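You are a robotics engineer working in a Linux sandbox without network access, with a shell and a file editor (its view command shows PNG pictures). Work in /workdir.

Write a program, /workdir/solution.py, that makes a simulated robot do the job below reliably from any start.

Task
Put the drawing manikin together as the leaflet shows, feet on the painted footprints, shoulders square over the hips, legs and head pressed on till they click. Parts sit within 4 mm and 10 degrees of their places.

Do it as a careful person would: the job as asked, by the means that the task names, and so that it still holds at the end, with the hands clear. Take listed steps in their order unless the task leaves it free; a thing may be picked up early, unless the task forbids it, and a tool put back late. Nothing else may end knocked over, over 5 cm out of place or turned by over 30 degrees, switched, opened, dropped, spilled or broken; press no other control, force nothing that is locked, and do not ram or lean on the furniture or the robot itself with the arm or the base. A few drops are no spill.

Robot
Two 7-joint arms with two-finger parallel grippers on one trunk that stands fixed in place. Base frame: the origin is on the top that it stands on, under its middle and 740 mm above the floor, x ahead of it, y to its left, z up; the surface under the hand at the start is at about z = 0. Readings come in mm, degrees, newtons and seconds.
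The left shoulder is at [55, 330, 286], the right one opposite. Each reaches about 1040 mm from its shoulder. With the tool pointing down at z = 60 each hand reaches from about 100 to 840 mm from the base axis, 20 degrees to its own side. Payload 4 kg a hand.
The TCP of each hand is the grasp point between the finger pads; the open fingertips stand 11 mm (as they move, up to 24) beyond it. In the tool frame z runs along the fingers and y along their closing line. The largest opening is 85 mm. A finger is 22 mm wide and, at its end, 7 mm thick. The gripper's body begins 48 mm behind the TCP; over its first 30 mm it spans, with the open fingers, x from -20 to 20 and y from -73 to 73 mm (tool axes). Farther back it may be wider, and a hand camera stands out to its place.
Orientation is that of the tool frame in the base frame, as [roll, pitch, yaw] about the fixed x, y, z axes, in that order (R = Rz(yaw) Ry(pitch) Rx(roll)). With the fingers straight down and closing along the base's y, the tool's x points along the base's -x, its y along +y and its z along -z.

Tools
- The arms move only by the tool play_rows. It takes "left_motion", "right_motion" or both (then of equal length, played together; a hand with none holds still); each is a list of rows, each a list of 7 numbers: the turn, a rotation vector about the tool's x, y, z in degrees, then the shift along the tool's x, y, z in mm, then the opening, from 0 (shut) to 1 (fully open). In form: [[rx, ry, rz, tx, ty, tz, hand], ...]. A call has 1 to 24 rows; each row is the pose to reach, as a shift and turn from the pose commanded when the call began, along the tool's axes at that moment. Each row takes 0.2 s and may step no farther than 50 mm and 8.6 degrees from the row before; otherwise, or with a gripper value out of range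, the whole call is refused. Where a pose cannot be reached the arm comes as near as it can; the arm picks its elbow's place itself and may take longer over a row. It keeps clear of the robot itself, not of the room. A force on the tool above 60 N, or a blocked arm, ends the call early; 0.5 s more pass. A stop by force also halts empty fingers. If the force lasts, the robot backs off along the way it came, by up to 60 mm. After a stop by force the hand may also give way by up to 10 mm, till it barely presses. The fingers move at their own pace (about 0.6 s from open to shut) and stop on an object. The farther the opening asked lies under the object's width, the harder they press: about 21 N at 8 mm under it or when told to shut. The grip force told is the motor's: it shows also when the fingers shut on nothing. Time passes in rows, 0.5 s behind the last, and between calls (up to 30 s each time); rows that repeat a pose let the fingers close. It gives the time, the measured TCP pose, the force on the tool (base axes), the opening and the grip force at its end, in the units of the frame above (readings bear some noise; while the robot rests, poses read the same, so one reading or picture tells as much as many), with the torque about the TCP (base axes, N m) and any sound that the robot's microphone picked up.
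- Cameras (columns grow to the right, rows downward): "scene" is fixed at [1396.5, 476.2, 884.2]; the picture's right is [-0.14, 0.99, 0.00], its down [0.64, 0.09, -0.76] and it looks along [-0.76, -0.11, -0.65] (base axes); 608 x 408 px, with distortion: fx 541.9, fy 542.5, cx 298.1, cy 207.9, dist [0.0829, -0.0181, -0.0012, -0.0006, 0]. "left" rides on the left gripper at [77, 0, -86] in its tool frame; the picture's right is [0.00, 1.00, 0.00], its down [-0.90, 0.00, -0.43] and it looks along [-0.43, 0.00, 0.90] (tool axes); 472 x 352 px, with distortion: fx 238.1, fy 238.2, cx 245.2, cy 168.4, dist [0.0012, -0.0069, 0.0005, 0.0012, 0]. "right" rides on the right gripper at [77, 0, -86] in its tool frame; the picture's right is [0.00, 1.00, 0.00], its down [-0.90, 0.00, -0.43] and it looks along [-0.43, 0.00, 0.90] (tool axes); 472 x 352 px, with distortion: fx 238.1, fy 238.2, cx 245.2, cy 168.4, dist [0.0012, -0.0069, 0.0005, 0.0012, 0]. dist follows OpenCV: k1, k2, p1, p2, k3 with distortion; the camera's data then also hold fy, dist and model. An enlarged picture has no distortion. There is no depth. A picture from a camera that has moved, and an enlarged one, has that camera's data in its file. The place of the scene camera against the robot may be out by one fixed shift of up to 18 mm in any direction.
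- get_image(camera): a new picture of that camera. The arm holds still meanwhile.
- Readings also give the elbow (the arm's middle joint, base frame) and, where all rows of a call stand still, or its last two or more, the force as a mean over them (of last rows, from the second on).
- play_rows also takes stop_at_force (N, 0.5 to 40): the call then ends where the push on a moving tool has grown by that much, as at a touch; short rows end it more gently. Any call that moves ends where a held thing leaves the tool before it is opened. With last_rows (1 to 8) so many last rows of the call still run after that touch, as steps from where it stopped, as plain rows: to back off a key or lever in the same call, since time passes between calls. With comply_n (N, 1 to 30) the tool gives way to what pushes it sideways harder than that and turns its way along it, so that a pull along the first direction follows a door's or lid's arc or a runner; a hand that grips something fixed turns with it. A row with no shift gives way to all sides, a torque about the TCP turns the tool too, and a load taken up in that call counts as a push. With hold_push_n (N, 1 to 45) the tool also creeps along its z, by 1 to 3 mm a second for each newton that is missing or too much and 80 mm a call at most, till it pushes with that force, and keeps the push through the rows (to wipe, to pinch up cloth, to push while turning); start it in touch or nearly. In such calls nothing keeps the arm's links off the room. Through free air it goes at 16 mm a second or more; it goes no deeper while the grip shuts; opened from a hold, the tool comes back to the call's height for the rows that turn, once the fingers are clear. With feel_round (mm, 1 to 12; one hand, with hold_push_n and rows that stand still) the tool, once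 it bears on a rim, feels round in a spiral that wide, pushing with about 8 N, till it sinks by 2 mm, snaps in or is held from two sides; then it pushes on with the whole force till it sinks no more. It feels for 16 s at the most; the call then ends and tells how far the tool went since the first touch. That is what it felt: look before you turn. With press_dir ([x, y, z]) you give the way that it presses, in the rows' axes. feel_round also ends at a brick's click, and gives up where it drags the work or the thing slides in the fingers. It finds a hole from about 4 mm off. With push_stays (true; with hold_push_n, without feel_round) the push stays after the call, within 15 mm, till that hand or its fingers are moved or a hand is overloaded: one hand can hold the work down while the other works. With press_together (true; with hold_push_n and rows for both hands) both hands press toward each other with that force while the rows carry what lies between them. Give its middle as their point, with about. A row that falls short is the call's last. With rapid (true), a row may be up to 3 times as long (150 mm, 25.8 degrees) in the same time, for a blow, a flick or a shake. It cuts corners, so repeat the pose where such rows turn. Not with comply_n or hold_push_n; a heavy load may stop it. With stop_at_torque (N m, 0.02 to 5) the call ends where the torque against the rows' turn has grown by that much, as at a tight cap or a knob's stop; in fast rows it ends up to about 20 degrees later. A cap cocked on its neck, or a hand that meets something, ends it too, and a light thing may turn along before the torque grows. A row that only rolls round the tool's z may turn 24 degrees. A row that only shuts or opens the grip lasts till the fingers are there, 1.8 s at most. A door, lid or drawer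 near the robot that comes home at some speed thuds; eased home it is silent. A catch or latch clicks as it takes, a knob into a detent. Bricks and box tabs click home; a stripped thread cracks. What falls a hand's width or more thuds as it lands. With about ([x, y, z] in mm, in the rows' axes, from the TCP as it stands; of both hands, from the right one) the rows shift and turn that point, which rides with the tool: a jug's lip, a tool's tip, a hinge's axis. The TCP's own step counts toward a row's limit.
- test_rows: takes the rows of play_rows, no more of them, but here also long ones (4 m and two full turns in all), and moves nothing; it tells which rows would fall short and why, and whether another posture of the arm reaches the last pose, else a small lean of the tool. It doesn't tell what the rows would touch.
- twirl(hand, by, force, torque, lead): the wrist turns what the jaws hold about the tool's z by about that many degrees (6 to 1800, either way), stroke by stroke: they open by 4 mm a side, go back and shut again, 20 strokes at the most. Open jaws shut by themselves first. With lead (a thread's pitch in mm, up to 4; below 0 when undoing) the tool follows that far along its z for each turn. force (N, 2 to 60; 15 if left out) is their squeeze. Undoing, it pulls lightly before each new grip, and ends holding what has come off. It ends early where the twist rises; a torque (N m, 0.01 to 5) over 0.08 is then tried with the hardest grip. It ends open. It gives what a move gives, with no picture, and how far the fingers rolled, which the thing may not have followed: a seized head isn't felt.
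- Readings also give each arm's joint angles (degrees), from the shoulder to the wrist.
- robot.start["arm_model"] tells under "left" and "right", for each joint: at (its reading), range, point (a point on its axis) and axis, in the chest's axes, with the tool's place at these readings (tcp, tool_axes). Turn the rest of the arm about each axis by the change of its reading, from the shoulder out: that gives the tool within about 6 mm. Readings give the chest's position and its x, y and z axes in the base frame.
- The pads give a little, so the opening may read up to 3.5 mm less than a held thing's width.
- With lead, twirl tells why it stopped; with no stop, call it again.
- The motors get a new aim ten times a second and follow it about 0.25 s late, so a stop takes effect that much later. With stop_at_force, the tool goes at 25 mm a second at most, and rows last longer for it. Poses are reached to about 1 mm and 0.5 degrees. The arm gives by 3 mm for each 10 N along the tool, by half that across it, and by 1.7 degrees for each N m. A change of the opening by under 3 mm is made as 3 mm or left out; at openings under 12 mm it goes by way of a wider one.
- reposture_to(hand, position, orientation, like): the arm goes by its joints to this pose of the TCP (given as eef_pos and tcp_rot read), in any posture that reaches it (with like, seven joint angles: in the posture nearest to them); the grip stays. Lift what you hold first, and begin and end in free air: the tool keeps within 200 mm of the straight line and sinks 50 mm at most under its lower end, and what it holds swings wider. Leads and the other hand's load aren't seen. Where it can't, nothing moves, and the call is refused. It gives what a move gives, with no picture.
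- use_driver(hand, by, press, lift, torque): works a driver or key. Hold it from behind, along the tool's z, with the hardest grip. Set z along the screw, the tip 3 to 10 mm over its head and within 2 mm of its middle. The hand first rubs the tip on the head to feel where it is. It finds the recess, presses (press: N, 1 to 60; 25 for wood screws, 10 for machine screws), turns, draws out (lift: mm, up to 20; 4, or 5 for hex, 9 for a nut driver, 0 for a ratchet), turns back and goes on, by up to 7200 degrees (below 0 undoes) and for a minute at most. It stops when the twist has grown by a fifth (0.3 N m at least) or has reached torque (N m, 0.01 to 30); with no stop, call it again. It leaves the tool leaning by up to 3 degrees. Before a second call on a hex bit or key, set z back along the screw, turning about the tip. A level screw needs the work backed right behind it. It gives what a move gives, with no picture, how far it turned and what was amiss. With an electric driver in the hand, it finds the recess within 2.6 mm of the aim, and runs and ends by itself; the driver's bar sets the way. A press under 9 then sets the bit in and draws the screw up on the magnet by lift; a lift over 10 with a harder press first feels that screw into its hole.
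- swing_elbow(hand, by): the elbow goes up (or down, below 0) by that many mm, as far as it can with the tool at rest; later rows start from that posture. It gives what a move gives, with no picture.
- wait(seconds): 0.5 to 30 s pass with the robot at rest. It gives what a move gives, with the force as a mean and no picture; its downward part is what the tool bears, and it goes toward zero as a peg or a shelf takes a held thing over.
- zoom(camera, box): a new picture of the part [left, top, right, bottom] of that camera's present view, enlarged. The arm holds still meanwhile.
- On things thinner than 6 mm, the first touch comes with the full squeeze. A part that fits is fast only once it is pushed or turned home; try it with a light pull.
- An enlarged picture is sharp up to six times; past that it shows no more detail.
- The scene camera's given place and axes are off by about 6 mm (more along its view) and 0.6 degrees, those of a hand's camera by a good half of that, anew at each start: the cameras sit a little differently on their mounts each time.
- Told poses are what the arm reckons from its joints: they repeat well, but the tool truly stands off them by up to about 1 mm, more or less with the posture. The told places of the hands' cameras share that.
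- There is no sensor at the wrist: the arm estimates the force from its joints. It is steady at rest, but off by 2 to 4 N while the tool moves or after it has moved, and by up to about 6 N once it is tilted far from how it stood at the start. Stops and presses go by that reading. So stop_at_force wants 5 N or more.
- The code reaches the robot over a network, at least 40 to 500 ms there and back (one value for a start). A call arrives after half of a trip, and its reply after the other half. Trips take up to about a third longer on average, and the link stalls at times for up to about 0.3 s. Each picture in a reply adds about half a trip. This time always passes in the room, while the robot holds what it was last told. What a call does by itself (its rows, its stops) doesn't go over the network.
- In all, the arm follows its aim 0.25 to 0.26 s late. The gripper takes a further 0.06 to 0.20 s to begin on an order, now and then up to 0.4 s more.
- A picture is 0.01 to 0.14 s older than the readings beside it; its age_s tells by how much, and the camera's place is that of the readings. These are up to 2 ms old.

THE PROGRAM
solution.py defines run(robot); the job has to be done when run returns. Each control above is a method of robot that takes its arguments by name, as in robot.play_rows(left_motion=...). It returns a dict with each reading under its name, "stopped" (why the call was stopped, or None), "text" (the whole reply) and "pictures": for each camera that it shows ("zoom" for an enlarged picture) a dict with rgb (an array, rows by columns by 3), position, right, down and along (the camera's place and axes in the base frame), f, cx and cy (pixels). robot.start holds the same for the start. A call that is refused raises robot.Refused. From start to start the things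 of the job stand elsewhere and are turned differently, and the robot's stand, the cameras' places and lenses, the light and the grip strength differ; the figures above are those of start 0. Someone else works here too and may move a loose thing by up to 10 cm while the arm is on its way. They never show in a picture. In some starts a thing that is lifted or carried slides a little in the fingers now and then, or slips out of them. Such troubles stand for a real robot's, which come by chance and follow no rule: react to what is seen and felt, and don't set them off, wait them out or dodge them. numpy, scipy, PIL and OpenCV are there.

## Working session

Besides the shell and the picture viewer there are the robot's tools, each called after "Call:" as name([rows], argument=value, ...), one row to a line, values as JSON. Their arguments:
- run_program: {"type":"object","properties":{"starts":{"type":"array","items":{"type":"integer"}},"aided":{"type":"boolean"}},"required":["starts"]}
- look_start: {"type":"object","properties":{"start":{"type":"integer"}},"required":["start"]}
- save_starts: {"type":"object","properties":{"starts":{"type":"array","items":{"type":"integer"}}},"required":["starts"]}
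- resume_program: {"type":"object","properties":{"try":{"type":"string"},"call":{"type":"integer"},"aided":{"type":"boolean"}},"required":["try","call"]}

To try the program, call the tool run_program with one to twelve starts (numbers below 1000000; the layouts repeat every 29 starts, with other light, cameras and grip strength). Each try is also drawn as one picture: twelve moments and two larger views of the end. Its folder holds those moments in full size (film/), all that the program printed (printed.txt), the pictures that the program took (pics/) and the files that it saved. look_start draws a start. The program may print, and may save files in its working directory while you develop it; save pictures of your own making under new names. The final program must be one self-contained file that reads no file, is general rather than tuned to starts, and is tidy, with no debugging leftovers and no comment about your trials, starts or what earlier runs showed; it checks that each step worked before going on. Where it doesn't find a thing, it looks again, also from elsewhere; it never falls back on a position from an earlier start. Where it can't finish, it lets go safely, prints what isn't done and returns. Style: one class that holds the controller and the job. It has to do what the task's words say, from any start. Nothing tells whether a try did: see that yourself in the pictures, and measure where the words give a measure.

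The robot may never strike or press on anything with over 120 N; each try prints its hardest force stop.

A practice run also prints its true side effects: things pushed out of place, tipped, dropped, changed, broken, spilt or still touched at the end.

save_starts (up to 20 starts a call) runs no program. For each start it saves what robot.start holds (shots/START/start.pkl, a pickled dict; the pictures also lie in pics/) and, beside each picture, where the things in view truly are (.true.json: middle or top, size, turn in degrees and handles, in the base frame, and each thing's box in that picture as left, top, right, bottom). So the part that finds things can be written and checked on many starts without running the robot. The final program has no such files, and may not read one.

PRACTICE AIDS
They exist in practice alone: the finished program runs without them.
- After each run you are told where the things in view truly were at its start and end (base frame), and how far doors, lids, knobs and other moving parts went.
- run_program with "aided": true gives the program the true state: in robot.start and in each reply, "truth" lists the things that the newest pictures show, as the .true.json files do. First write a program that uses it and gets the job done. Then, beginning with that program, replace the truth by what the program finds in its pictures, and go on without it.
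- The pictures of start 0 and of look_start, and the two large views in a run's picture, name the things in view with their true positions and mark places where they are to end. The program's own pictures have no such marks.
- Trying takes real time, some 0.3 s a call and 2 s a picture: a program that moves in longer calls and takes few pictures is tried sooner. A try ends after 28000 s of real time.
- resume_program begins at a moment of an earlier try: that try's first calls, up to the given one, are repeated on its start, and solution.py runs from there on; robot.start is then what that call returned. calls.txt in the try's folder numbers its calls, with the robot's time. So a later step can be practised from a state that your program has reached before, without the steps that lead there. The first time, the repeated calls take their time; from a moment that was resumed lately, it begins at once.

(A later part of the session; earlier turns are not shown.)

Call:
run_program(starts=[175,176,182,185,186,184])

```text
start 175: the program ran to its end; ended at 503 s after 287 calls; force stops 0; side effects: none; picture: runs/025_start175/film.png
truly, at the start (base frame, mm): manikin hips middle [694.0, -409.0, 41.0], turned -14.0 degrees; waist ball middle [630.0, -341.0, 20.0], turned -165.0 degrees; manikin chest middle [322.0, -31.0, 47.0], turned -68.0 degrees; manikin arm middle [168.0, -158.0, 81.0], turned -45.0 degrees; manikin arm middle [125.0, -115.0, 81.0], turned 135.0 degrees; manikin neck middle [462.0, -111.0, 7.0], turned -49.0 degrees; manikin leg middle [488.0, -256.0, 80.0], turned 56.0 degrees; manikin leg middle [569.0, -470.0, 80.0], turned 24.0 degrees; manikin head middle [282.0, -226.0, 28.0], turned 34.0 degrees; leaflet middle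 [241.0, -538.0, 133.0], turned 137.0 degrees; weighted plinth middle [359.0, -278.0, 26.0], turned 135.0 degrees; manikin work board middle [380.0, -257.0, 68.0], turned 135.0 degrees
truly, at the end (base frame, mm): manikin hips middle [359.0, -278.0, 189.0], turned -45.0 degrees; waist ball middle [359.0, -278.0, 198.0], turned -100.0 degrees; manikin chest middle [359.0, -278.0, 244.0], turned -45.0 degrees; manikin arm middle [381.0, -299.0, 204.0], turned -45.0 degrees; manikin arm middle [337.0, -256.0, 204.0], turned 135.0 degrees; manikin neck middle [359.0, -278.0, 264.0], turned 125.0 degrees; manikin leg middle [375.0, -281.0, 100.0], turned 136.0 degrees; manikin leg middle [356.0, -261.0, 100.0], turned 136.0 degrees; manikin head middle [359.0, -278.0, 288.0], turned -12.0 degrees; manikin work board middle [380.0, -257.0, 68.0], turned 135.0 degrees; weighted plinth middle [359.0, -278.0, 26.0], turned 135.0 degrees
The manikin is put together.
clock 503.3

start 176: the program ran to its end; ended at 1865 s after 1133 calls; force stops 0; side effects: none; picture: runs/025_start176/film.png
truly, at the start (base frame, mm): manikin hips middle [253.0, 123.0, 41.0], turned 67.0 degrees; waist ball middle [413.0, 212.0, 20.0], turned -159.0 degrees; manikin chest middle [492.0, 198.0, 47.0], turned 101.0 degrees; manikin arm middle [549.0, 539.0, 81.0], turned -135.0 degrees; manikin arm middle [592.0, 583.0, 81.0], turned 45.0 degrees; manikin neck middle [522.0, 627.0, 6.0], turned 40.0 degrees; manikin leg middle [313.0, 231.0, 80.0], turned -32.0 degrees; manikin leg middle [11.0, 135.0, 20.0], turned 113.0 degrees; manikin head middle [617.0, 530.0, 28.0], turned -91.0 degrees; weighted plinth middle [429.0, 349.0, 26.0], turned 45.0 degrees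; manikin work board middle [450.0, 327.0, 68.0], turned 45.0 degrees; leaflet middle [257.0, 566.0, 133.0], turned 41.0 degrees
truly, at the end (base frame, mm): manikin hips middle [435.0, 356.0, 189.0], turned 46.0 degrees; waist ball middle [435.0, 356.0, 198.0], turned -112.0 degrees; manikin chest middle [436.0, 356.0, 244.0], turned 47.0 degrees; manikin arm middle [414.0, 334.0, 204.0], turned -133.0 degrees; manikin arm middle [457.0, 379.0, 204.0], turned 47.0 degrees; manikin neck middle [436.0, 356.0, 264.0], turned -93.0 degrees; manikin leg middle [452.0, 359.0, 100.0], turned 45.0 degrees; manikin leg middle [433.0, 340.0, 100.0], turned 50.0 degrees; manikin head middle [435.0, 357.0, 288.0], turned 121.0 degrees; weighted plinth middle [435.0, 356.0, 26.0], turned 45.0 degrees; manikin work board middle [456.0, 335.0, 68.0], turned 45.0 degrees; leaflet middle [257.0, 566.0, 133.0], turned 41.0 degrees
Trying again: the arm is not where it was.
Trying again: no arm is to be found.
Trying again: no arm is to be found.
Trying again: no arm is to be found.
Trying again: no arm is to be found.
Trying again: no arm is to be found.
Trying again: no arm is to be found.
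Trying again: no arm is to be found.
Trying again: no arm is to be found.
Trying again: no arm is to be found.
Trying again: no arm is to be found.
Trying again: no arm is to be found.
Trying again: no arm is to be found.
Trying again: no arm is to be found.
Trying again: no arm is to be found.
Trying again: the arm is not where it was.
Trying again: the arm has left the fingers.
Trying again: the arm finds no way there.
The manikin is put together.
clock 1865.1

start 182: the program ran to its end; ended at 685 s after 347 calls; force stops 0; side effects: none; picture: runs/025_start182/film.png
truly, at the start (base frame, mm): manikin hips middle [586.0, -662.0, 41.0], turned 22.0 degrees; waist ball middle [641.0, -287.0, 13.0], turned -89.0 degrees; manikin chest middle [317.0, -86.0, 47.0], turned 83.0 degrees; manikin arm middle [239.0, -229.0, 81.0], turned -45.0 degrees; manikin arm middle [195.0, -185.0, 81.0], turned 135.0 degrees; manikin neck middle [492.0, -103.0, 7.0], turned -56.0 degrees; manikin leg middle [574.0, -318.0, 80.0], turned 130.0 degrees; manikin leg middle [477.0, -439.0, 80.0], turned 150.0 degrees; manikin head middle [328.0, -286.0, 28.0], turned 23.0 degrees; leaflet middle [246.0, -576.0, 133.0], turned 138.0 degrees; weighted plinth middle [429.0, -348.0, 26.0], turned 135.0 degrees; manikin work board middle [451.0, -327.0, 68.0], turned 135.0 degrees
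truly, at the end (base frame, mm): manikin hips middle [505.0, -411.0, 189.0], turned 136.0 degrees; waist ball middle [505.0, -411.0, 198.0], turned -108.0 degrees; manikin chest middle [505.0, -411.0, 245.0], turned -42.0 degrees; manikin arm middle [476.0, -505.0, 16.0], turned 50.0 degrees; manikin arm middle [483.0, -391.0, 204.0], turned 138.0 degrees; manikin neck middle [492.0, -103.0, 7.0], turned -56.0 degrees; manikin leg middle [502.0, -394.0, 100.0], turned 135.0 degrees; manikin leg middle [522.0, -414.0, 100.0], turned 135.0 degrees; manikin head middle [389.0, -341.0, 23.0], turned 45.0 degrees; leaflet middle [246.0, -576.0, 133.0], turned 138.0 degrees; weighted plinth middle [505.0, -411.0, 26.0], turned 136.0 degrees; manikin work board middle [518.0, -385.0, 68.0], turned 137.0 degrees
Trying again: the seat of the arm is not where it was.
Trying again: the seat of the arm is not where it was.
Trying again: the seat of the arm is not where it was.
Trying again: the arm is not where it was.
Giving up: too many attempts have failed. Not done: arm put on, neck put on, head put on.
clock 684.5

start 185: the program ran to its end; ended at 870 s after 406 calls; force stops 0; side effects: none; picture: runs/025_start185/film.png
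truly, at the start (base frame, mm): manikin hips middle [663.0, -382.0, 41.0], turned 128.0 degrees; waist ball middle [705.0, -680.0, 10.0], turned -148.0 degrees; manikin chest middle [436.0, -150.0, 47.0], turned -60.0 degrees; manikin arm middle [239.0, -229.0, 81.0], turned -45.0 degrees; manikin arm middle [195.0, -185.0, 81.0], turned 135.0 degrees; manikin neck middle [501.0, -226.0, 16.0], turned -158.0 degrees; manikin leg middle [595.0, -346.0, 80.0], turned -102.0 degrees; manikin leg middle [792.0, -651.0, 20.0], turned -135.0 degrees; manikin head middle [284.0, -271.0, 28.0], turned -71.0 degrees; leaflet middle [275.0, -550.0, 133.0], turned 134.0 degrees; weighted plinth middle [429.0, -348.0, 26.0], turned 135.0 degrees; manikin work board middle [451.0, -327.0, 68.0], turned 135.0 degrees
truly, at the end (base frame, mm): manikin hips middle [430.0, -349.0, 189.0], turned 135.0 degrees; waist ball middle [430.0, -349.0, 198.0], turned 163.0 degrees; manikin chest middle [430.0, -349.0, 244.0], turned -46.0 degrees; manikin arm middle [451.0, -371.0, 204.0], turned -46.0 degrees; manikin arm middle [409.0, -327.0, 204.0], turned 134.0 degrees; manikin neck middle [430.0, -349.0, 264.0], turned 162.0 degrees; manikin leg middle [446.0, -351.0, 100.0], turned 136.0 degrees; manikin leg middle [426.0, -332.0, 100.0], turned 135.0 degrees; manikin head middle [430.0, -349.0, 288.0], turned -90.0 degrees; leaflet middle [275.0, -550.0, 133.0], turned 134.0 degrees; weighted plinth middle [429.0, -349.0, 26.0], turned 135.0 degrees; manikin work board middle [451.0, -327.0, 68.0], turned 135.0 degrees
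Trying again: the arm finds no way there.
Trying again: the arm finds no way there.
Trying again: the arm finds no way there.
Trying again: the arm finds no way there.
Trying again: the arm finds no way there.
Trying again: the arm finds no way there.
Trying again: the arm finds no way there.
Trying again: the arm finds no way there.
The manikin is put together.
clock 869.6

start 186: the program ran to its end; ended at 799 s after 364 calls; force stops 0; side effects: none; picture: runs/025_start186/film.png
truly, at the start (base frame, mm): manikin hips middle [730.0, -605.0, 38.0], turned 98.0 degrees; waist ball middle [464.0, -203.0, 20.0], turned -38.0 degrees; manikin chest middle [461.0, -537.0, 47.0], turned -38.0 degrees; manikin arm middle [239.0, -229.0, 81.0], turned -45.0 degrees; manikin arm middle [195.0, -185.0, 81.0], turned 135.0 degrees; manikin neck middle [321.0, -311.0, 16.0], turned 44.0 degrees; manikin leg middle [846.0, -598.0, 20.0], turned -136.0 degrees; manikin leg middle [631.0, -337.0, 80.0], turned 108.0 degrees; manikin head middle [173.0, -236.0, 28.0], turned 131.0 degrees; weighted plinth middle [429.0, -348.0, 26.0], turned 135.0 degrees; manikin work board middle [451.0, -327.0, 68.0], turned 135.0 degrees; leaflet middle [336.0, -608.0, 133.0], turned 134.0 degrees
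truly, at the end (base frame, mm): manikin hips middle [430.0, -349.0, 189.0], turned 135.0 degrees; waist ball middle [430.0, -349.0, 198.0], turned 36.0 degrees; manikin chest middle [430.0, -349.0, 244.0], turned -45.0 degrees; manikin arm middle [452.0, -370.0, 204.0], turned -45.0 degrees; manikin arm middle [408.0, -327.0, 204.0], turned 135.0 degrees; manikin neck middle [430.0, -349.0, 264.0], turned 30.0 degrees; manikin leg middle [426.0, -331.0, 100.0], turned 140.0 degrees; manikin leg middle [446.0, -352.0, 100.0], turned 134.0 degrees; manikin head middle [430.0, -349.0, 288.0], turned 26.0 degrees; leaflet middle [336.0, -608.0, 133.0], turned 134.0 degrees; weighted plinth middle [429.0, -349.0, 26.0], turned 135.0 degrees; manikin work board middle [451.0, -327.0, 68.0], turned 135.0 degrees
Trying again: the arm finds no way there.
Trying again: the arm finds no way there.
Trying again: the arm finds no way there.
Trying again: there is no place to set the head down.
Trying again: there is no place to set the head down.
The manikin is put together.
clock 798.6

start 184: the program ran to its end; ended at 1576 s after 670 calls; force stops 0; side effects: none; picture: runs/025_start184/film.png
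truly, at the start (base frame, mm): manikin hips middle [755.0, -462.0, 41.0], turned -169.0 degrees; waist ball middle [560.0, -480.0, 20.0], turned -110.0 degrees; manikin chest middle [507.0, -114.0, 17.0], turned -16.0 degrees; manikin arm middle [239.0, -229.0, 81.0], turned -45.0 degrees; manikin arm middle [195.0, -185.0, 81.0], turned 135.0 degrees; manikin neck middle [270.0, -299.0, 16.0], turned 159.0 degrees; manikin leg middle [807.0, -639.0, 10.0], turned 133.0 degrees; manikin leg middle [758.0, -671.0, 10.0], turned -50.0 degrees; manikin head middle [339.0, 13.0, 18.0], turned -44.0 degrees; weighted plinth middle [429.0, -348.0, 26.0], turned 135.0 degrees; manikin work board middle [451.0, -327.0, 68.0], turned 135.0 degrees; leaflet middle [312.0, -610.0, 133.0], turned 142.0 degrees
truly, at the end (base frame, mm): manikin hips middle [608.0, -343.0, 41.0], turned 120.0 degrees; waist ball middle [560.0, -480.0, 20.0], turned -110.0 degrees; manikin chest middle [507.0, -114.0, 17.0], turned -16.0 degrees; manikin neck middle [270.0, -299.0, 16.0], turned 159.0 degrees; manikin leg middle [431.0, -342.0, 101.0], turned 81.0 degrees; manikin leg middle [464.0, -380.0, 100.0], turned 128.0 degrees; manikin head middle [339.0, 13.0, 18.0], turned -44.0 degrees; weighted plinth middle [429.0, -348.0, 26.0], turned 135.0 degrees; manikin work board middle [451.0, -327.0, 68.0], turned 135.0 degrees
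The leg doesn't show clearly on its seat, but it went on and lies nowhere else.
The leg doesn't show clearly on its seat, but it went on and lies nowhere else.
Trying again: the leg has fallen off.
Trying again: the arm finds no way there.
Trying again: the arm finds no way there.
Trying again: the arm finds no way there.
Trying again: the leg has fallen off.
Trying again: the arm finds no way there.
Trying again: the leg is not where it was.
The leg doesn't show clearly on its seat, but it went on and lies nowhere else.
The leg doesn't show clearly on its seat, but it went on and lies nowhere else.
Trying again: the seat of the hips is not where it was.
Trying again: the seat of the hips is not where it was.
Trying again: the seat of the hips is not where it was.
Giving up: too many attempts have failed. Not done: hips put on, ball put on, chest put on, arm put on, arm pu
clock 1576.2
```

```bash
cd /workdir; ls runs/025_start182; cat runs/025_start182/printed.txt | head; grep -n "Trying\|=====" runs/025_start182/detail.txt | cut -c1-150 | head -40
```

```text
calls.txt
detail.txt
film
film.png
log.pkl
pics
printed.txt
solution.py
Trying again: the seat of the arm is not where it was.
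Trying again: the seat of the arm is not where it was.
Trying again: the seat of the arm is not where it was.
Trying again: the arm is not where it was.
Giving up: too many attempts have failed. Not done: arm put on, neck put on, head put on.
clock 684.5
20:===== grip leg 2 ('cost', 25, 'width', 22.7, 'at', array([ -0. ,   0. , 119.1]), 'z', array([ 0., -0., -1.]), 'y', array([ 0.5, -0.9,  0. ]), 'tilt
25:===== grip leg 2 ('cost', 18, 'width', 22.7, 'at', array([ -0. ,   0. , 119.1]), 'z', array([ 0., -0., -1.]), 'y', array([ 0.5, -0.9,  0. ]), 'tilt
45:===== grip leg 1 ('cost', 18, 'width', 22.7, 'at', array([ -0. ,   0. , 119.1]), 'z', array([ 0., -0., -1.]), 'y', array([ 0.5, -0.9,  0. ]), 'tilt
50:===== grip leg 1 ('cost', 16, 'width', 22.7, 'at', array([ -0. ,   0. , 119.1]), 'z', array([ 0., -0., -1.]), 'y', array([ 0.5, -0.9,  0. ]), 'tilt
70:===== grip hips 2 ('cost', 114, 'width', 32, 'at', array([-0. , -0. , 25.4]), 'z', array([ 0.,  0., -1.]), 'y', array([0., 1., 0.]), 'tilt', 0) 1.4
87:===== grip hips 2 ('cost', 40, 'width', 32, 'at', array([-0. , -0. , 25.4]), 'z', array([ 0.,  0., -1.]), 'y', array([0., 1., 0.]), 'tilt', 0) 0.5
108:===== grip ball 48 ('cost', 145, 'width', 27.5, 'at', array([-0. ,  0. , 25.8]), 'z', array([ 0., -0., -1.]), 'y', array([ 0.6, -0.8,  0. ]), 'til
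124:===== grip ball 48 ('cost', 65, 'width', 27.5, 'at', array([ 3.5,  2. , 25.8]), 'z', array([ 0., -0., -1.]), 'y', array([ 0.5, -0.9,  0. ]), 'tilt
143:===== grip chest 2 ('cost', 44, 'width', 33.8, 'at', array([ 0. ,  0. , 48.3]), 'z', array([ 0., -0., -1.]), 'y', array([ 0., -1.,  0.]), 'tilt', 
150:===== grip chest 2 ('cost', 32, 'width', 33.8, 'at', array([ 0. ,  0. , 48.3]), 'z', array([ 0., -0., -1.]), 'y', array([ 0., -1.,  0.]), 'tilt', 
169:===== grip arm 2 ('cost', 77, 'width', 18.8, 'at', array([20.5, -0. , 14.3]), 'z', array([ 0.,  0., -1.]), 'y', array([0., 1., 0.]), 'tilt', 3) 5.
175:===== grip arm 2 ('cost', 55, 'width', 18.8, 'at', array([20.5, -0. , 14.3]), 'z', array([ 0.,  0., -1.]), 'y', array([0., 1., 0.]), 'tilt', 3) 2.
199:===== grip arm 1 ('cost', 63, 'width', 18.8, 'at', array([20.5,  0. , 14.3]), 'z', array([ 0., -0., -1.]), 'y', array([ 0., -1.,  0.]), 'tilt', 3)
205:===== grip arm 1 ('cost', 48, 'width', 18.8, 'at', array([20.5,  0. , 12.3]), 'z', array([ 0., -0., -1.]), 'y', array([ 0., -1.,  0.]), 'tilt', 3)
216:Trying again: the seat of the arm is not where it was.
230:Trying again: the seat of the arm is not where it was.
234:Trying again: the seat of the arm is not where it was.
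239:===== grip arm 1 ('cost', 53, 'width', 18.8, 'at', array([20.5, -0. ,  5.3]), 'z', array([ 0.,  0., -1.]), 'y', array([0., 1., 0.]), 'tilt', 3) 2.
245:Trying again: the arm is not where it was.
246:===== grip arm 1 None 0.8
247:===== grip arm 48 ('cost', 256, 'width', 13, 'at', array([  7.7, -15.2, -62. ]), 'z', array([ 0.6,  0.8, -0. ]), 'y', array([-0.8,  0.6,  0. ]), '
255:===== grip arm 1 None 0.5
256:===== grip arm 48 ('cost', 249, 'width', 13, 'at', array([ 24.1,  19.6, -62. ]), 'z', array([-0.2, -1. , -0. ]), 'y', array([ 1. , -0.2,  0. ]), '
266:===== grip arm 1 None 0.6
267:===== grip arm 48 ('cost', 210, 'width', 16, 'at', array([ 23.4,  16.1, -26. ]), 'z', array([-0.2, -1. , -0. ]), 'y', array([ 1. , -0.2,  0. ]), '
274:===== grip arm 1 None 0.7
275:===== grip arm 48 ('cost', 203, 'width', 16, 'at', array([ 24.2,  18. , -26. ]), 'z', array([-0.2, -1. , -0. ]), 'y', array([ 1. , -0.2,  0. ]), '
285:===== grip arm 1 None 0.8
286:===== grip arm 48 ('cost', 197, 'width', 16, 'at', array([ 23.8,  16. , -26. ]), 'z', array([-0.2, -1. , -0. ]), 'y', array([ 1. , -0.2,  0. ]), '
294:===== grip arm 1 None 1.4
295:===== grip arm 48 ('cost', 204, 'width', 16, 'at', array([ 24.,  18., -26.]), 'z', array([-0.2, -1. , -0. ]), 'y', array([ 1. , -0.2,  0. ]), 'til
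305:===== grip arm 1 None 0.9
306:===== grip arm 48 ('cost', 198, 'width', 16, 'at', array([ 23.7,  16. , -26. ]), 'z', array([-0.2, -1. , -0. ]), 'y', array([ 1. , -0.2,  0. ]), '
313:===== grip arm 1 None 0.7
314:===== grip arm 48 ('cost', 202, 'width', 16, 'at', array([ 24.2,  18. , -26. ]), 'z', array([-0.2, -1. , -0. ]), 'y', array([ 1. , -0.2,  0. ]), '
324:===== grip arm 1 None 0.8
325:===== grip arm 48 ('cost', 196, 'width', 16, 'at', array([ 23.8,  16. , -26. ]), 'z', array([-0.2, -1. , -0. ]), 'y', array([ 1. , -0.2,  0. ]), '
333:===== grip arm 1 None 1.8
334:===== grip arm 48 ('cost', 202, 'width', 16, 'at', array([ 24.4,  17.9, -26. ]), 'z', array([-0.2, -1. , -0. ]), 'y', array([ 1. , -0.2,  0. ]), '
344:===== grip arm 1 None 1.5
```

View /workdir/runs/025_start182/film.png

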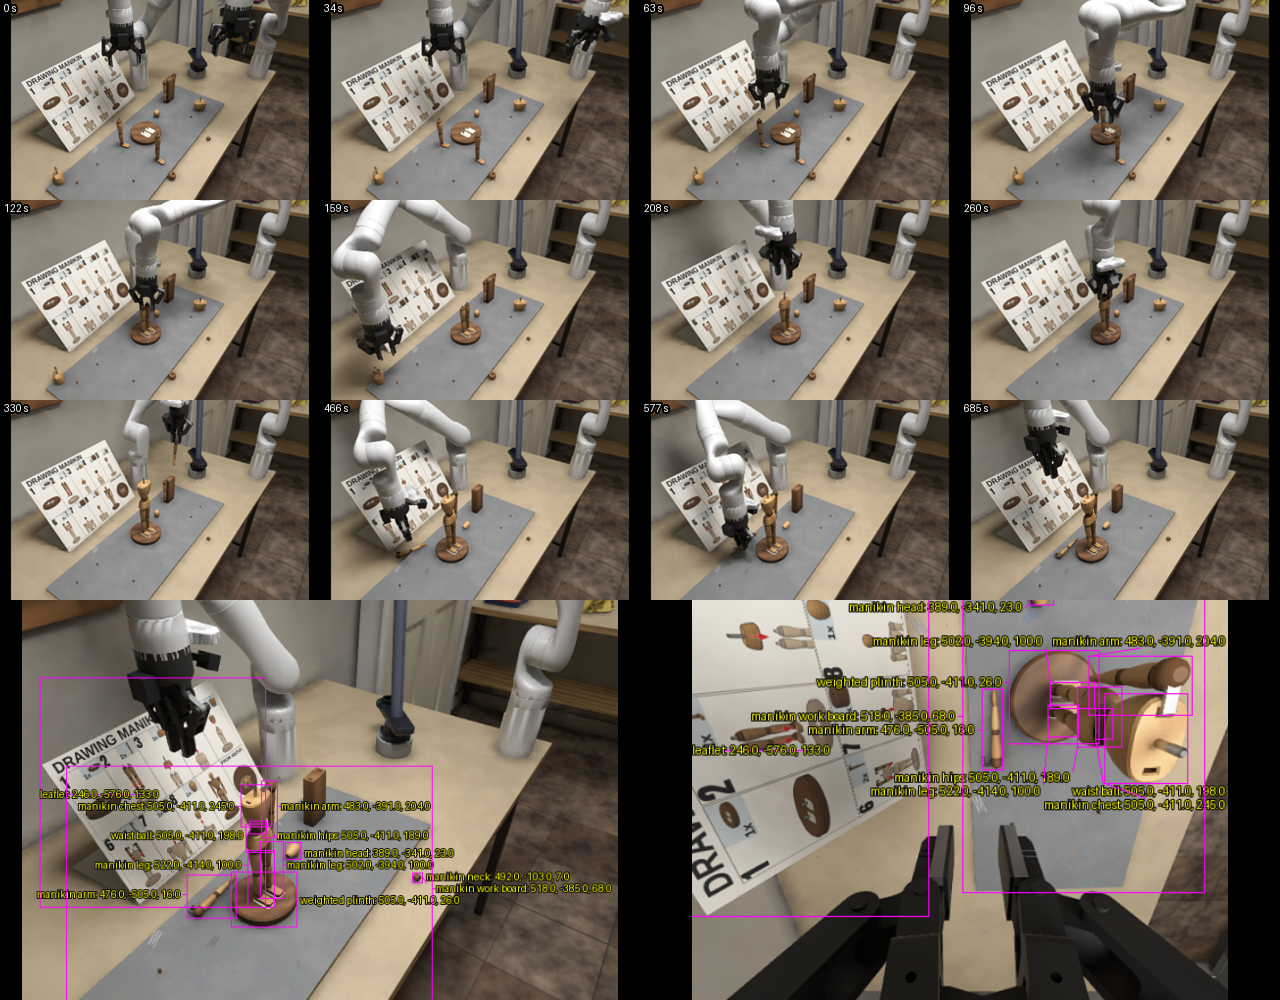

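```bash
cd /workdir && sed -n 199,246p runs/025_start182/detail.txt | cut -c1-200; cat runs/025_start182/printed.txt | tail -5; ls runs/025_start182/film
```

```text
===== grip arm 1 ('cost', 63, 'width', 18.8, 'at', array([20.5,  0. , 14.3]), 'z', array([ 0., -0., -1.]), 'y', array([ 0., -1.,  0.]), 'tilt', 3) 2.9
 362.8 play r 3  [ 392.5 -313.9  369.5] q [-108  -24  -79   92  -23   90  -18] F [-1.  -0.6  0.3] w 26.1 0.0 
 365.1 repo r 0  [ 279.5 -205.9  233.4] q [-77 -25 -75 122 -28  70 -31] F [ 1.2 -1.   1.7] w 26.1 0.1 
 366.5 play r 2  [ 279.7 -206.   233.5] q [-77 -25 -75 122 -28  70 -31] F [ 1.3 -1.1  1.6] w 33.3 0.0 
       identify 84 [117.  57.  30.] ['head'] -> ('head', array([115.8,  57.7,  29.7]), [0.0, 0.0, 1.0], 1.86) 0.1
       fit confirm 85 ['arm'] [-0.6 -0.9  0.4] [0.1 0.4 0.6] 0.67
===== grip arm 1 ('cost', 48, 'width', 18.8, 'at', array([20.5,  0. , 12.3]), 'z', array([ 0., -0., -1.]), 'y', array([ 0., -1.,  0.]), 'tilt', 3) 1.6
 371.1 play r 3  [ 247.2 -238.2  216.8] q [-70 -24 -65 129 -26  66 -26] F [0.1 0.4 2. ] w 33.3 0.0 
       fit confirm 86 ['arm'] [ 0.2 -0.1  0.4] [ 0.1  0.  -0.3] 0.5
 376.4 play r 15 {'stop_at_force': 9} [ 245.  -237.7  147.1] q [-90 -22 -89 138 -33  50 -20] F [-1.1 -0.5  2.7] w 33.3 0.0 
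 377.6 play r 1  [ 245.1 -237.7  147.2] q [-90 -22 -89 138 -33  50 -20] F [-0.8 -0.4  2.9] w 18.8 33.1 
 379.3 play r 5  [ 245.8 -237.4  183.1] q [-77 -22 -75 134 -27  58 -26] F [  3.1  -0.5 -15.9] w 18.8 32.6 
 381.7 play r 8  [ 404.9 -387.5  318.6] q [-133  -19 -101   96  -19   81   -8] F [0.4 0.8 1.4] w 18.8 33.1 
       fit measure_hold 87 ['arm'] [ 0.5  0.2 -0.2] [0.1 9.4 1. ] 0.38
       fit measure_hold 87 ['arm'] [ 0.3  0.1 -0.2] [-0.2  7.8  0.9] 0.39
       fit measure_hold 87 ['arm'] [-0.4 -0.   1.4] [-1.  28.1  1. ] 0.81
       fit measure_seat 88 ['chest'] [-1.5 -1.1  0. ] [ 0.   0.  -0.9] 0.04
Trying again: the seat of the arm is not where it was.
 392.7 play r 3  [ 404.8 -387.6  370.5] q [-133  -17 -100   88  -17   90  -10] F [-0.1 -0.8  0.9] w 18.8 32.8 
 394.9 repo r 0  [ 333.2 -354.4  405.5] q [-105  -22  -69   90  -17  100  -17] F [ 2.1 -0.6  0. ] w 18.8 32.9 
 397.3 repo r 0  [ 249.  -312.1  451.9] q [-79 -28 -37  92 -18 110 -20] F [ 1.3 -0.1  0. ] w 18.8 32.6 
 400.0 repo r 0  [ 200.  -194.8  420.4] q [-39 -29 -39  98 -18 105 -26] F [ 0.8 -0.6  1.2] w 18.8 32.8 
 402.5 repo r 0  [  85.8 -136.   387.5] q [ -2 -30 -40 104 -19 100 -29] F [0.2 0.  1.3] w 18.8 32.7 
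 404.9 repo r 0  [ 116.1 -193.8  334.4] q [ 32 -25 -17 118  -8  86 -32] F [-0.6 -0.6  1.7] w 18.8 32.7 
 407.7 repo r 0  [ 142.8 -138.   303.4] q [ 74 -24   8 126   1  64 -36] F [ 0.6 -0.5  1.8] w 18.8 32.9 
 410.2 repo r 0  [ 318.1 -229.8  392.9] q [ 88 -28  44 105  16  81 -38] F [-0.6  0.4 -0.3] w 18.8 32.9 
 412.9 repo r 0  [ 434.  -432.2  379.2] q [109 -34  84  84  34  99 -45] F [-0.2  0.7  0.6] w 18.8 33.2 
 414.9 repo r 0  [ 449.7 -429.   320. ] q [125 -46 110  68  20 109 -52] F [0.3 0.3 3.6] w 18.8 32.2 
 416.1 play r 2  [ 449.2 -430.5  320.9] q [124 -46 109  69  20 109 -52] F [0.5 0.8 2.9] w 18.8 33.1 
       fit measure_hold 89 ['arm'] [-0.2 -0.   0.2] [-0.   2.2 -0.1] 0.83
       fit measure_seat 90 ['chest'] [ 0.4  0.4 -0. ] [ 0. -0. -0.] 0.01
Trying again: the seat of the arm is not where it was.
 418.7 play r 2  [ 450.  -430.   319.7] q [126 -48 110  67  20 111 -52] F [ 0.8 -0.1  2.3] w 18.8 33.0 
       fit measure_hold 91 ['arm'] [ 0.1  0.  -0.1] [ 0.   0.4 -0.1] 0.8
       fit measure_seat 92 ['chest'] [ 0.3  0.8 -0. ] [ 0.  -0.  -0.1] 0.0
Trying again: the seat of the arm is not where it was.
 422.4 play r 6  [ 497.  -524.5  160.1] q [116 -62 120  69  21  90 -62] F [-0.3  1.2  1.7] w 18.8 32.9 
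 425.3 play r 11 {'stop_at_force': 6} [ 496.4 -523.8  131.5] q [116 -64 121  70  22  88 -61] F [0.3 0.3 6. ] w 18.8 32.3 
 426.4 play r 1  [ 496.1 -523.8  129.8] q [116 -65 121  70  22  88 -62] F [1.1 0.2 2.3] w 26.1 0.1 
 428.0 play r 4  [ 504.3 -553.1  175.5] q [118 -64 120  60  22  97 -60] F [0.2 1.3 0. ] w 26.1 0.1 
===== grip arm 1 ('cost', 53, 'width', 18.8, 'at', array([20.5, -0. ,  5.3]), 'z', array([ 0.,  0., -1.]), 'y', array([0., 1., 0.]), 'tilt', 3) 2.4
 435.7 play r 24  [ 538.4 -505.   211.9] q [120 -66  84  81  64  99  81] F [-0.2 -0.4  0.8] w 26.1 0.1 
 437.1 play r 2  [ 538.4 -505.2  212.8] q [120 -66  84  81  63  99  81] F [-0.4 -0.2  0.4] w 32.7 0.1 
       identify 94 [-108.    2.   20.] [] -> None 4.2
       identify 95 [-217.  160.   20.] [] -> ('arm', array([-203.1,  152.8,   14.2]), [-0.64, -0.76, -0.13], 1.82) 3.4
       fit confirm 96 ['arm'] [-0.4  0.8 -0.1] [-0.8 -0.7  0.9] 0.11
Trying again: the arm is not where it was.
===== grip arm 1 None 0.8
Trying again: the seat of the arm is not where it was.
Trying again: the seat of the arm is not where it was.
Trying again: the arm is not where it was.
Giving up: too many attempts have failed. Not done: arm put on, neck put on, head put on.
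clock 684.5
00_0s.png
01_34s.png
02_63s.png
03_96s.png
04_122s.png
05_159s.png
06_208s.png
07_260s.png
08_330s.png
09_466s.png
10_577s.png
11_685s.png
```

```bash
cd /workdir && for r in 014_start134 014_start123 016_start153 016_start155 016_start158 016_start161 025_start175 025_start176 025_start182 025_start185 025_start186; do echo $r; awk '/===== grip arm/{g=$0} /play . 1 .* w 1[0-9]\.[0-9] [23][0-9]/{ if (g!="" && prev ~ /stop_at_force.: 9/) {print "  " substr(g,18,130); print "    " pf; getline n; split(prev,a,"F "); split($0,b,"F "); split(n,c,"F "); print "     " a[2] b[2] c[2]; g=""} } /fit confirm/{pf=$0} /===== grip [^a]/{g=""} {prev=$0}' runs/$r/detail.txt; done | cut -c1-170
```

```text
014_start134
  ('cost', 43, 'width', 18.8, 'at', array([20.5,  0. ,  9.3]), 'z', array([ 0., -0., -1.]), 'y', array([ 0., -1.,  0.]), 'tilt', 3) 
           fit confirm 88 ['arm'] [-0.1  0.3  0.5] [-0.1 -0.   0.1] 0.53
     [1.2 0.7 1.5] w 32.5 0.0 [1.5 0.4 1.6] w 18.7 23.3 [ 1.3  0.6 -0.2] w 18.7 23.9 
  ('cost', 79, 'width', 18.8, 'at', array([20.5, -0. ,  5.3]), 'z', array([ 0.,  0., -1.]), 'y', array([0., 1., 0.]), 'tilt', 3) 0.5
           fit confirm 115 ['arm'] [-0.   0.2 -0.7] [-0.1 -0.1 -0.1] 0.77
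     [-0.1  0.4  1.5] w 32.8 0.1 [0.2 0.2 1.1] w 18.5 23.8 [-0.7  0.6  0.3] w 18.5 23.8 
014_start123
  ('cost', 20, 'width', 18.8, 'at', array([20.5,  0. ,  5.3]), 'z', array([ 0., -0., -1.]), 'y', array([ 0., -1.,  0.]), 'tilt', 3) 
           fit confirm 76 ['arm'] [ 0.  -0.2 -0.9] [ 0.3 -0.1 -0. ] 0.49
     [1.  0.9 0.4] w 32.5 0.1 [1.3 0.9 0.4] w 18.3 26.0 [ 0.5 -0.7  0.8] w 18.3 25.9 
  ('cost', 156, 'width', 18.8, 'at', array([34.5, -0. , 10. ]), 'z', array([-0.7,  0. , -0.7]), 'y', array([0., 1., 0.]), 'tilt', 47
           fit confirm 86 ['arm'] [ 0.5  0.6 -0.6] [ 1.4 -0.9 -0.5] 0.5
     [0.1 0.4 0.1] w 32.9 0.0 [0.3 0.  0.5] w 18.9 26.0 [ 0.2 -0.3 -0.3] w 18.9 25.8 
016_start153
  ('cost', 44, 'width', 18.8, 'at', array([20.5, -0. ,  5.3]), 'z', array([ 0.,  0., -1.]), 'y', array([0., 1., 0.]), 'tilt', 4) 0.8
           fit confirm 85 ['arm'] [ 2.  -1.3  0.4] [-2.3 -3.   0.6] 0.92
     [-0.3  2.3  2. ] w 32.8 0.0 [-0.7  3.9  2.1] w 18.8 23.8 [-1.4  0.6 -0.6] w 18.8 23.5 
  ('cost', 80, 'width', 18.8, 'at', array([24.5,  0. , 12.3]), 'z', array([ 0., -0., -1.]), 'y', array([ 0., -1.,  0.]), 'tilt', 4) 
           fit confirm 94 ['arm'] [ 0.1 -0.4  0.5] [-0.1  0.   0.5] 0.46
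     [-0.5  0.5  0.8] w 32.8 0.1 [-0.3  0.   1.1] w 18.8 23.5 [-1.3 -0.1 -0.2] w 18.8 23.4 
016_start155
016_start158
  ('cost', 43, 'width', 18.8, 'at', array([20.5,  0. ,  5.3]), 'z', array([ 0., -0., -1.]), 'y', array([ 0., -1.,  0.]), 'tilt', 3) 
           fit confirm 118 ['arm'] [-0.1  0.5  0.7] [-0.1 -0.1  0.1] 0.53
     [-0.3 -1.4 -0.9] w 33.3 0.1 [-0.6 -0.1  0.2] w 18.3 39.2 [ 1.2 -1.6 -3.4] w 18.3 39.9 
016_start161
  ('cost', 74, 'width', 18.8, 'at', array([24.5, -0. ,  5.3]), 'z', array([ 0.,  0., -1.]), 'y', array([0., 1., 0.]), 'tilt', 3) 0.8
           fit confirm 83 ['arm'] [ 0.2 -0.2  0.1] [-0.2 -0.1 -0.1] 0.95
     [-0.3  0.6  0.3] w 33.2 0.0 [-0.4  0.7  0.4] w 18.5 32.0 [-0.9 -1.   0.5] w 18.5 32.0 
  ('cost', 52, 'width', 18.8, 'at', array([20.5,  0. , 14.3]), 'z', array([ 0., -0., -1.]), 'y', array([ 0., -1.,  0.]), 'tilt', 3) 
           fit confirm 93 ['arm'] [ 0.1 -0.  -0.1] [ 0.1 -0.1  0. ] 0.5
     [-0.1  0.   0.5] w 32.8 0.0 [0.4 0.3 0.2] w 18.7 32.0 [ 0.4 -1.4  0.4] w 18.7 32.2 
025_start175
  ('cost', 41, 'width', 18.8, 'at', array([20.5, -0. , 12.3]), 'z', array([ 0.,  0., -1.]), 'y', array([0., 1., 0.]), 'tilt', 4) 1.8
           fit confirm 92 ['arm'] [ 0.1 -0.1  0.2] [-0.1 -0.2  0.1] 0.92
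     [-0.6  0.4  1.3] w 32.5 0.0 [-1.3  0.4  0.8] w 18.8 27.3 [0.3 1.1 0. ] w 18.8 27.6 
  ('cost', 89, 'width', 18.8, 'at', array([24.4,  1. ,  5.3]), 'z', array([ 0., -0., -1.]), 'y', array([ 0.3, -1. ,  0. ]), 'tilt', 
           fit confirm 100 ['arm'] [ 0.1 -0.4  0.7] [0. 0. 0.] 0.53
     [ 2.   0.2 -0.1] w 33.1 0.0 [1.7 0.3 0.4] w 18.3 27.4 [ 0.8  2.8 -0.5] w 18.3 28.0 
025_start176
  ('cost', 90, 'width', 18.8, 'at', array([22., -0.,  6.]), 'z', array([ 0.3,  0. , -1. ]), 'y', array([0., 1., 0.]), 'tilt', 12) 5.
           fit confirm 121 ['arm'] [ 0.   0.5 -1.5] [-0.8  0.7  0.2] 0.97
     [1.  0.5 1. ] w 33.2 0.0 [1.  0.7 0.7] w 18.3 30.3 [ -2.8  -5.5 -14.8] w 18.3 30.5 
  ('cost', 81, 'width', 18.8, 'at', array([27.5, -0. ,  9.3]), 'z', array([ 0.,  0., -1.]), 'y', array([0., 1., 0.]), 'tilt', 3) 2.5
           fit confirm 670 ['arm'] [ 0.5 -0.2 -0.5] [ 0.2 -0.8  0.9] 0.98
     [ 1.5 -0.4  1.7] w 32.9 0.1 [ 1.3 -1.1  2. ] w 18.3 29.3 [  0.1  -3.5 -16.6] w 18.3 29.9 
   ('cost', 288, 'width', 18.8, 'at', array([30. , 19.6,  0. ]), 'z', array([-0.4, -0.9, -0. ]), 'y', array([ 0.9, -0.4,  0. ]), 'ti
           fit confirm 682 ['arm'] [ 0.2  0.6 -0.3] [-0.7 -7.2 -0.5] 0.42
     [ 0.  -0.7  6.8] w 33.5 0.0 [ 0.2  0.3 12.2] w 18.3 29.5 [ 2.   0.6 -0.3] w 18.3 29.6 
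025_start182
  ('cost', 55, 'width', 18.8, 'at', array([20.5, -0. , 14.3]), 'z', array([ 0.,  0., -1.]), 'y', array([0., 1., 0.]), 'tilt', 3) 2.2
           fit confirm 77 ['arm'] [ 0.3 -0.1  0.8] [ 0.1  0.2 -0.2] 0.91
     [ 0.  -0.5  2.2] w 33.3 0.1 [-0.1  0.8  2.4] w 18.8 32.8 [-0.2  1.1 -0.1] w 18.8 32.3 
  ('cost', 48, 'width', 18.8, 'at', array([20.5,  0. , 12.3]), 'z', array([ 0., -0., -1.]), 'y', array([ 0., -1.,  0.]), 'tilt', 3) 
           fit confirm 86 ['arm'] [ 0.2 -0.1  0.4] [ 0.1  0.  -0.3] 0.5
     [-1.1 -0.5  2.7] w 33.3 0.0 [-0.8 -0.4  2.9] w 18.8 33.1 [  3.1  -0.5 -15.9] w 18.8 32.6 
   ('cost', 249, 'width', 13, 'at', array([ 24.1,  19.6, -62. ]), 'z', array([-0.2, -1. , -0. ]), 'y', array([ 1. , -0.2,  0. ]), 't
           fit confirm 102 ['arm'] [ 0.5  0.1 -1.8] [0.6 0.2 0.2] 0.87
     [-0.1 -0.4  1.7] w 26.7 0.1 [-0.2 -0.4  1.6] w 12.9 33.0 [ 0.7 -0.1  0.4] w 12.9 32.8 
   ('cost', 203, 'width', 16, 'at', array([ 24.2,  18. , -26. ]), 'z', array([-0.2, -1. , -0. ]), 'y', array([ 1. , -0.2,  0. ]), 't
           fit confirm 108 ['arm'] [-0.1 -0.2  0.4] [-1.  -0.3 -0.4] 0.85
     [ 0.4 -0.3  2.5] w 30.4 0.0 [ 0.4 -0.1  2.8] w 15.5 32.4 [0.3 0.9 0.6] w 15.5 32.7 
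   ('cost', 204, 'width', 16, 'at', array([ 24.,  18., -26.]), 'z', array([-0.2, -1. , -0. ]), 'y', array([ 1. , -0.2,  0. ]), 'tilt
           fit confirm 115 ['arm'] [ 0.   0.3 -1.1] [-2.3 -1.2 -0.7] 0.85
     [ 0.3 -0.1  1.7] w 30.0 0.1 [0.3 0.  2. ] w 15.5 32.3 [-0.1  0.3  0. ] w 15.5 33.1 
   ('cost', 202, 'width', 16, 'at', array([ 24.2,  18. , -26. ]), 'z', array([-0.2, -1. , -0. ]), 'y', array([ 1. , -0.2,  0. ]), 't
           fit confirm 121 ['arm'] [ 0.2  0.2 -1.2] [-2.  -1.1 -0.6] 0.86
     [ 0.2 -0.8  2.6] w 30.0 0.1 [ 0.1 -0.8  2.4] w 15.5 32.7 [0.7 0.4 0.5] w 15.5 32.3 
   ('cost', 202, 'width', 16, 'at', array([ 24.4,  17.9, -26. ]), 'z', array([-0.2, -1. , -0. ]), 'y', array([ 1. , -0.2,  0. ]), 't
           fit confirm 128 ['arm'] [ 0.  -0.  -0.4] [-1.6 -0.4 -0.5] 0.82
     [0.4 0.1 1.9] w 30.0 0.1 [0.4 0.3 1.9] w 15.5 32.9 [ 0.7 -0.1 -1.3] w 15.5 32.2 
   ('cost', 203, 'width', 16, 'at', array([ 24.2,  18. , -26. ]), 'z', array([-0.2, -1. , -0. ]), 'y', array([ 1. , -0.2,  0. ]), 't
           fit confirm 134 ['arm'] [ 0.1  0.2 -1.1] [-2.  -1.1 -0.6] 0.85
     [-0.2 -1.3  3.3] w 30.0 0.0 [-0.2 -1.4  3.2] w 15.5 32.6 [-0.6  0.1  1.2] w 15.5 32.6 
   ('cost', 202, 'width', 16, 'at', array([ 24.1,  18. , -26. ]), 'z', array([-0.2, -1. , -0. ]), 'y', array([ 1. , -0.2,  0. ]), 't
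           fit confirm 140 ['arm'] [ 0.1  0.1 -0.7] [-1.8 -0.8 -0.5] 0.83
     [ 0.9 -0.7  2.8] w 30.0 0.1 [ 0.8 -0.9  2.7] w 15.5 32.5 [ 0.1 -0.5  0.1] w 15.5 33.1 
025_start185
025_start186
  ('cost', 45, 'width', 18.8, 'at', array([20.5,  0. ,  5.3]), 'z', array([ 0., -0., -1.]), 'y', array([ 0., -1.,  0.]), 'tilt', 4) 
           fit confirm 89 ['arm'] [-0.   0.   0.1] [-0.  -0.1  0.1] 0.56
     [-2.4 -1.3  1.6] w 32.3 0.1 ['hardest press of base, trunk or arm so far: 65 N', 'stops so far: 1'][-2.8 -1.4  1.8] w 18.5 25.8 ['hardest press of base, trunk or arm
  ('cost', 81, 'width', 18.8, 'at', array([24.5, -0. , 12.3]), 'z', array([ 0.,  0., -1.]), 'y', array([0., 1., 0.]), 'tilt', 3) 4.1
           fit confirm 97 ['arm'] [-0.1  0.3 -0. ] [ 0.4  0.  -0. ] 0.9
     [-2.3 -0.2  2.8] w 32.8 0.0 ['hardest press of base, trunk or arm so far: 65 N', 'stops so far: 1'][-2.2 -0.1  3. ] w 18.7 25.7 ['hardest press of base, trunk or arm
```

```bash
cd /workdir && grep -n -B22 -A12 -m1 "Trying" runs/025_start176/detail.txt | cut -c1-200
```

```text
265- 497.2 repo l 0  [333.5 359.1 330.2] q [ 94 -33  63 108  29  89  71] F [ 0.4 -1.3  0. ] w 18.3 29.8 
266- 499.3 repo l 0  [438.6 447.3 303.3] q [108 -38  88  94  38  87  96] F [1.1 0.  0.7] w 18.3 29.9 
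267- 501.4 repo l 0  [482.9 399.4 293.2] q [129 -48 106  72  27 102 121] F [0.1 0.9 0.1] w 18.3 29.9 
268- 502.5 play l 2  [482.9 399.7 294.2] q [129 -48 106  71  28 103 121] F [-0.3  0.7  0.1] w 18.3 30.0 
269-       fit measure_hold 124 ['arm'] [-0.1 -0.   0.1] [-0.   1.6 -0.5] 0.15
270-       fit measure_hold 124 ['arm'] [-1.3 -1.4  0.6] [ 0.8 -6.9 -6.1] 0.53
271-       fit measure_hold 124 ['arm'] [-2.4 -0.6  1.9] [ -0.1 -10.7 -11.5] 0.54
272-       fit measure_seat 125 ['chest'] [ 0.  -0.  -0.1] [0. 0. 0.] 0.47
273-       fit measure_seat 125 ['chest'] [-1.  -0.4 -0.2] [-0.  -0.   0.1] 0.91
274- 510.8 play l 7 {'stop_at_force': 8} [473.6 390.6 271.6] q [130 -53 105  71  27 105 125] F [0.6 1.3 0.4] w 18.3 29.4 
275- 513.0 play l 8 {'stop_at_force': 7} [474.  390.2 257.3] q [130 -54 106  73  27 103 126] F [0.3 0.7 3.5] w 18.3 29.7 
276- 514.2 play l 1  [474.  390.2 256.2] q [130 -54 106  73  27 103 126] F [-0.3  0.   1.1] w 26.0 0.0 
277- 515.6 play l 4  [494.8 406.9 305.1] q [134 -54 106  60  28 113 128] F [ 0.  -0.3  0.5] w 26.0 0.0 
278-       fit measure_seat 126 ['chest'] [-0.4 -0.3 -0.5] [-0.  -0.   0.5] 0.86
279-       fit inspect 126 ['arm'] [ 0.1  0.2 -1.8] [-0.1  0.1  0. ] 0.88
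280-===== grip arm 1 ('cost', 39, 'width', 18.8, 'at', array([20.5,  0. , 14.3]), 'z', array([ 0., -0., -1.]), 'y', array([ 0., -1.,  0.]), 'tilt', 3) 2.5
281- 520.2 play l 6  [509.2 561.4 233.4] q [113 -46 106  85  46  80 126] F [ 1.1 -0.5  0.8] w 26.0 0.0 
282- 521.5 play l 2  [509.3 561.3 233.5] q [113 -46 106  85  46  80 126] F [ 1.  -0.6  0.8] w 32.9 0.0 
283-       identify 128 [264. 162.   6.] ['neck'] -> ('neck', array([264.1, 162.3,   5.8]), [0.0, 0.0, 1.0], 1.82) 0.1
284-       identify 129 [287.   7.  20.] [] -> None 0.4
285-       identify 130 [206. -67.  20.] [] -> None 0.2
286-       fit confirm 131 ['arm'] [0.3 1.6 0.1] [ 6.7  0.9 -2.1] 0.23
287:Trying again: the arm is not where it was.
288- 527.0 play l 7  [445.8 372.6 391.1] q [121 -34 102  72  16 104 105] F [ 1.5  0.3 -0.5] w 32.9 0.0 
289- 528.4 play l 2  [445.9 373.  390.7] q [121 -34 102  72  16 103 105] F [ 1.   0.3 -0.4] w 85.2 0.0 
290-       fit measure_seat 132 ['chest'] [-1.5 -0.9 -0.2] [ 0.  -0.1 -0.1] 0.96
291-       fit inspect 132 ['arm'] [ 0.1 -0.1 -0.3] [0.1 0.1 0.1] 0.18
292-       fit inspect 132 ['arm'] [ 0.3 -0.3 -1. ] [ 0.1  0.3 -0.2] 0.27
293- 531.3 play l 5  [530.1 496.3 291.8] q [123 -41 110  76  38  88 112] F [0.  0.2 1. ] w 85.2 0.0 
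294-       fit check_rack 134 ['arm'] [-0.5  0.2 -0.1] [0.  0.1 0.2] 0.09
295-       fit check_rack 135 ['arm'] [-0.5  2.5 -0. ] [ 0.2 -0.6 -0.8] 0.19
296-       identify 136 [262.  27.  29.] ['head'] -> ('head', array([270.4,  22.5,  29.5]), [0.0, 0.0, 1.0], 1.85) 4.4
297-       identify 137 [264. 162.   6.] ['neck'] -> ('neck', array([264.3, 162.7,   5.9]), [0.0, 0.0, 1.0], 1.87) 0.2
298-       identify 138 [70. 19. 20.] [] -> None 2.9
299- 539.7 play l 5  [485.  342.3 306.5] q [128 -41 106  79  21  91 100] F [0.4 0.1 0.5] w 85.2 0.1 
```

```bash
cd /workdir && grep -n " 37[5-9]\.[0-9]" runs/025_start182/calls.txt | cut -c1-160; head -3 runs/025_start182/calls.txt | cut -c1-200;  grep -n -B3 -A1 "\-14.8\]\|\-16.6\]" runs/025_start176/detail.txt | cut -c1-200; ls dev
```

```text
200:200 376.4 s play_rows
201:201 377.6 s play_rows
202:202 379.3 s play_rows
1 0.1 s zoom
2 0.5 s zoom
3 0.8 s zoom
248-       fit confirm 121 ['arm'] [ 0.   0.5 -1.5] [-0.8  0.7  0.2] 0.97
249- 452.1 play l 16 {'stop_at_force': 9} [602.3 591.8 138.7] q [-172  -76  -80   78  -83   93 -154] F [1.  0.5 1. ] w 33.2 0.0 
250- 453.3 play l 1  [602.2 592.2 138.7] q [-172  -76  -80   78  -83   93 -154] F [1.  0.7 0.7] w 18.3 30.3 
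251: 454.9 play l 5  [602.2 589.1 169.8] q [-172  -73  -79   75  -81   96 -155] F [ -2.8  -5.5 -14.8] w 18.3 30.5 
252- 465.4 play l 16  [636.7 589.3 186.2] q [-166  -76  -74   79  -85   87 -154] F [-0.2  1.3 -0.5] w 18.3 29.4 
--
902-       fit confirm 670 ['arm'] [ 0.5 -0.2 -0.5] [ 0.2 -0.8  0.9] 0.98
903-1584.8 play l 15 {'stop_at_force': 9} [544.1 531.9 141.4] q [120 -53 113  91  53  68 -62] F [ 1.5 -0.4  1.7] w 32.9 0.1 
904-1586.1 play l 1  [544.  531.7 141.6] q [120 -53 113  91  53  68 -62] F [ 1.3 -1.1  2. ] w 18.3 29.3 
905:1587.7 play l 5  [542.8 529.2 174.2] q [119 -51 110  88  50  73 -59] F [  0.1  -3.5 -16.6] w 18.3 29.9 
906-1592.6 play l 5  [543.4 530.2 312.9] q [120 -43 105  72  43  90 -52] F [0.7 0.  0. ] w 18.9 29.7 
__pycache__
base.py
bench.py
blind.py
build.py
d2.py
driver.py
ed.py
exp.py
fake.py
kin0.py
look.py
rectify.py
show.py
starts.py
state.py
vis.pygrep: warning: stray \ before -
```

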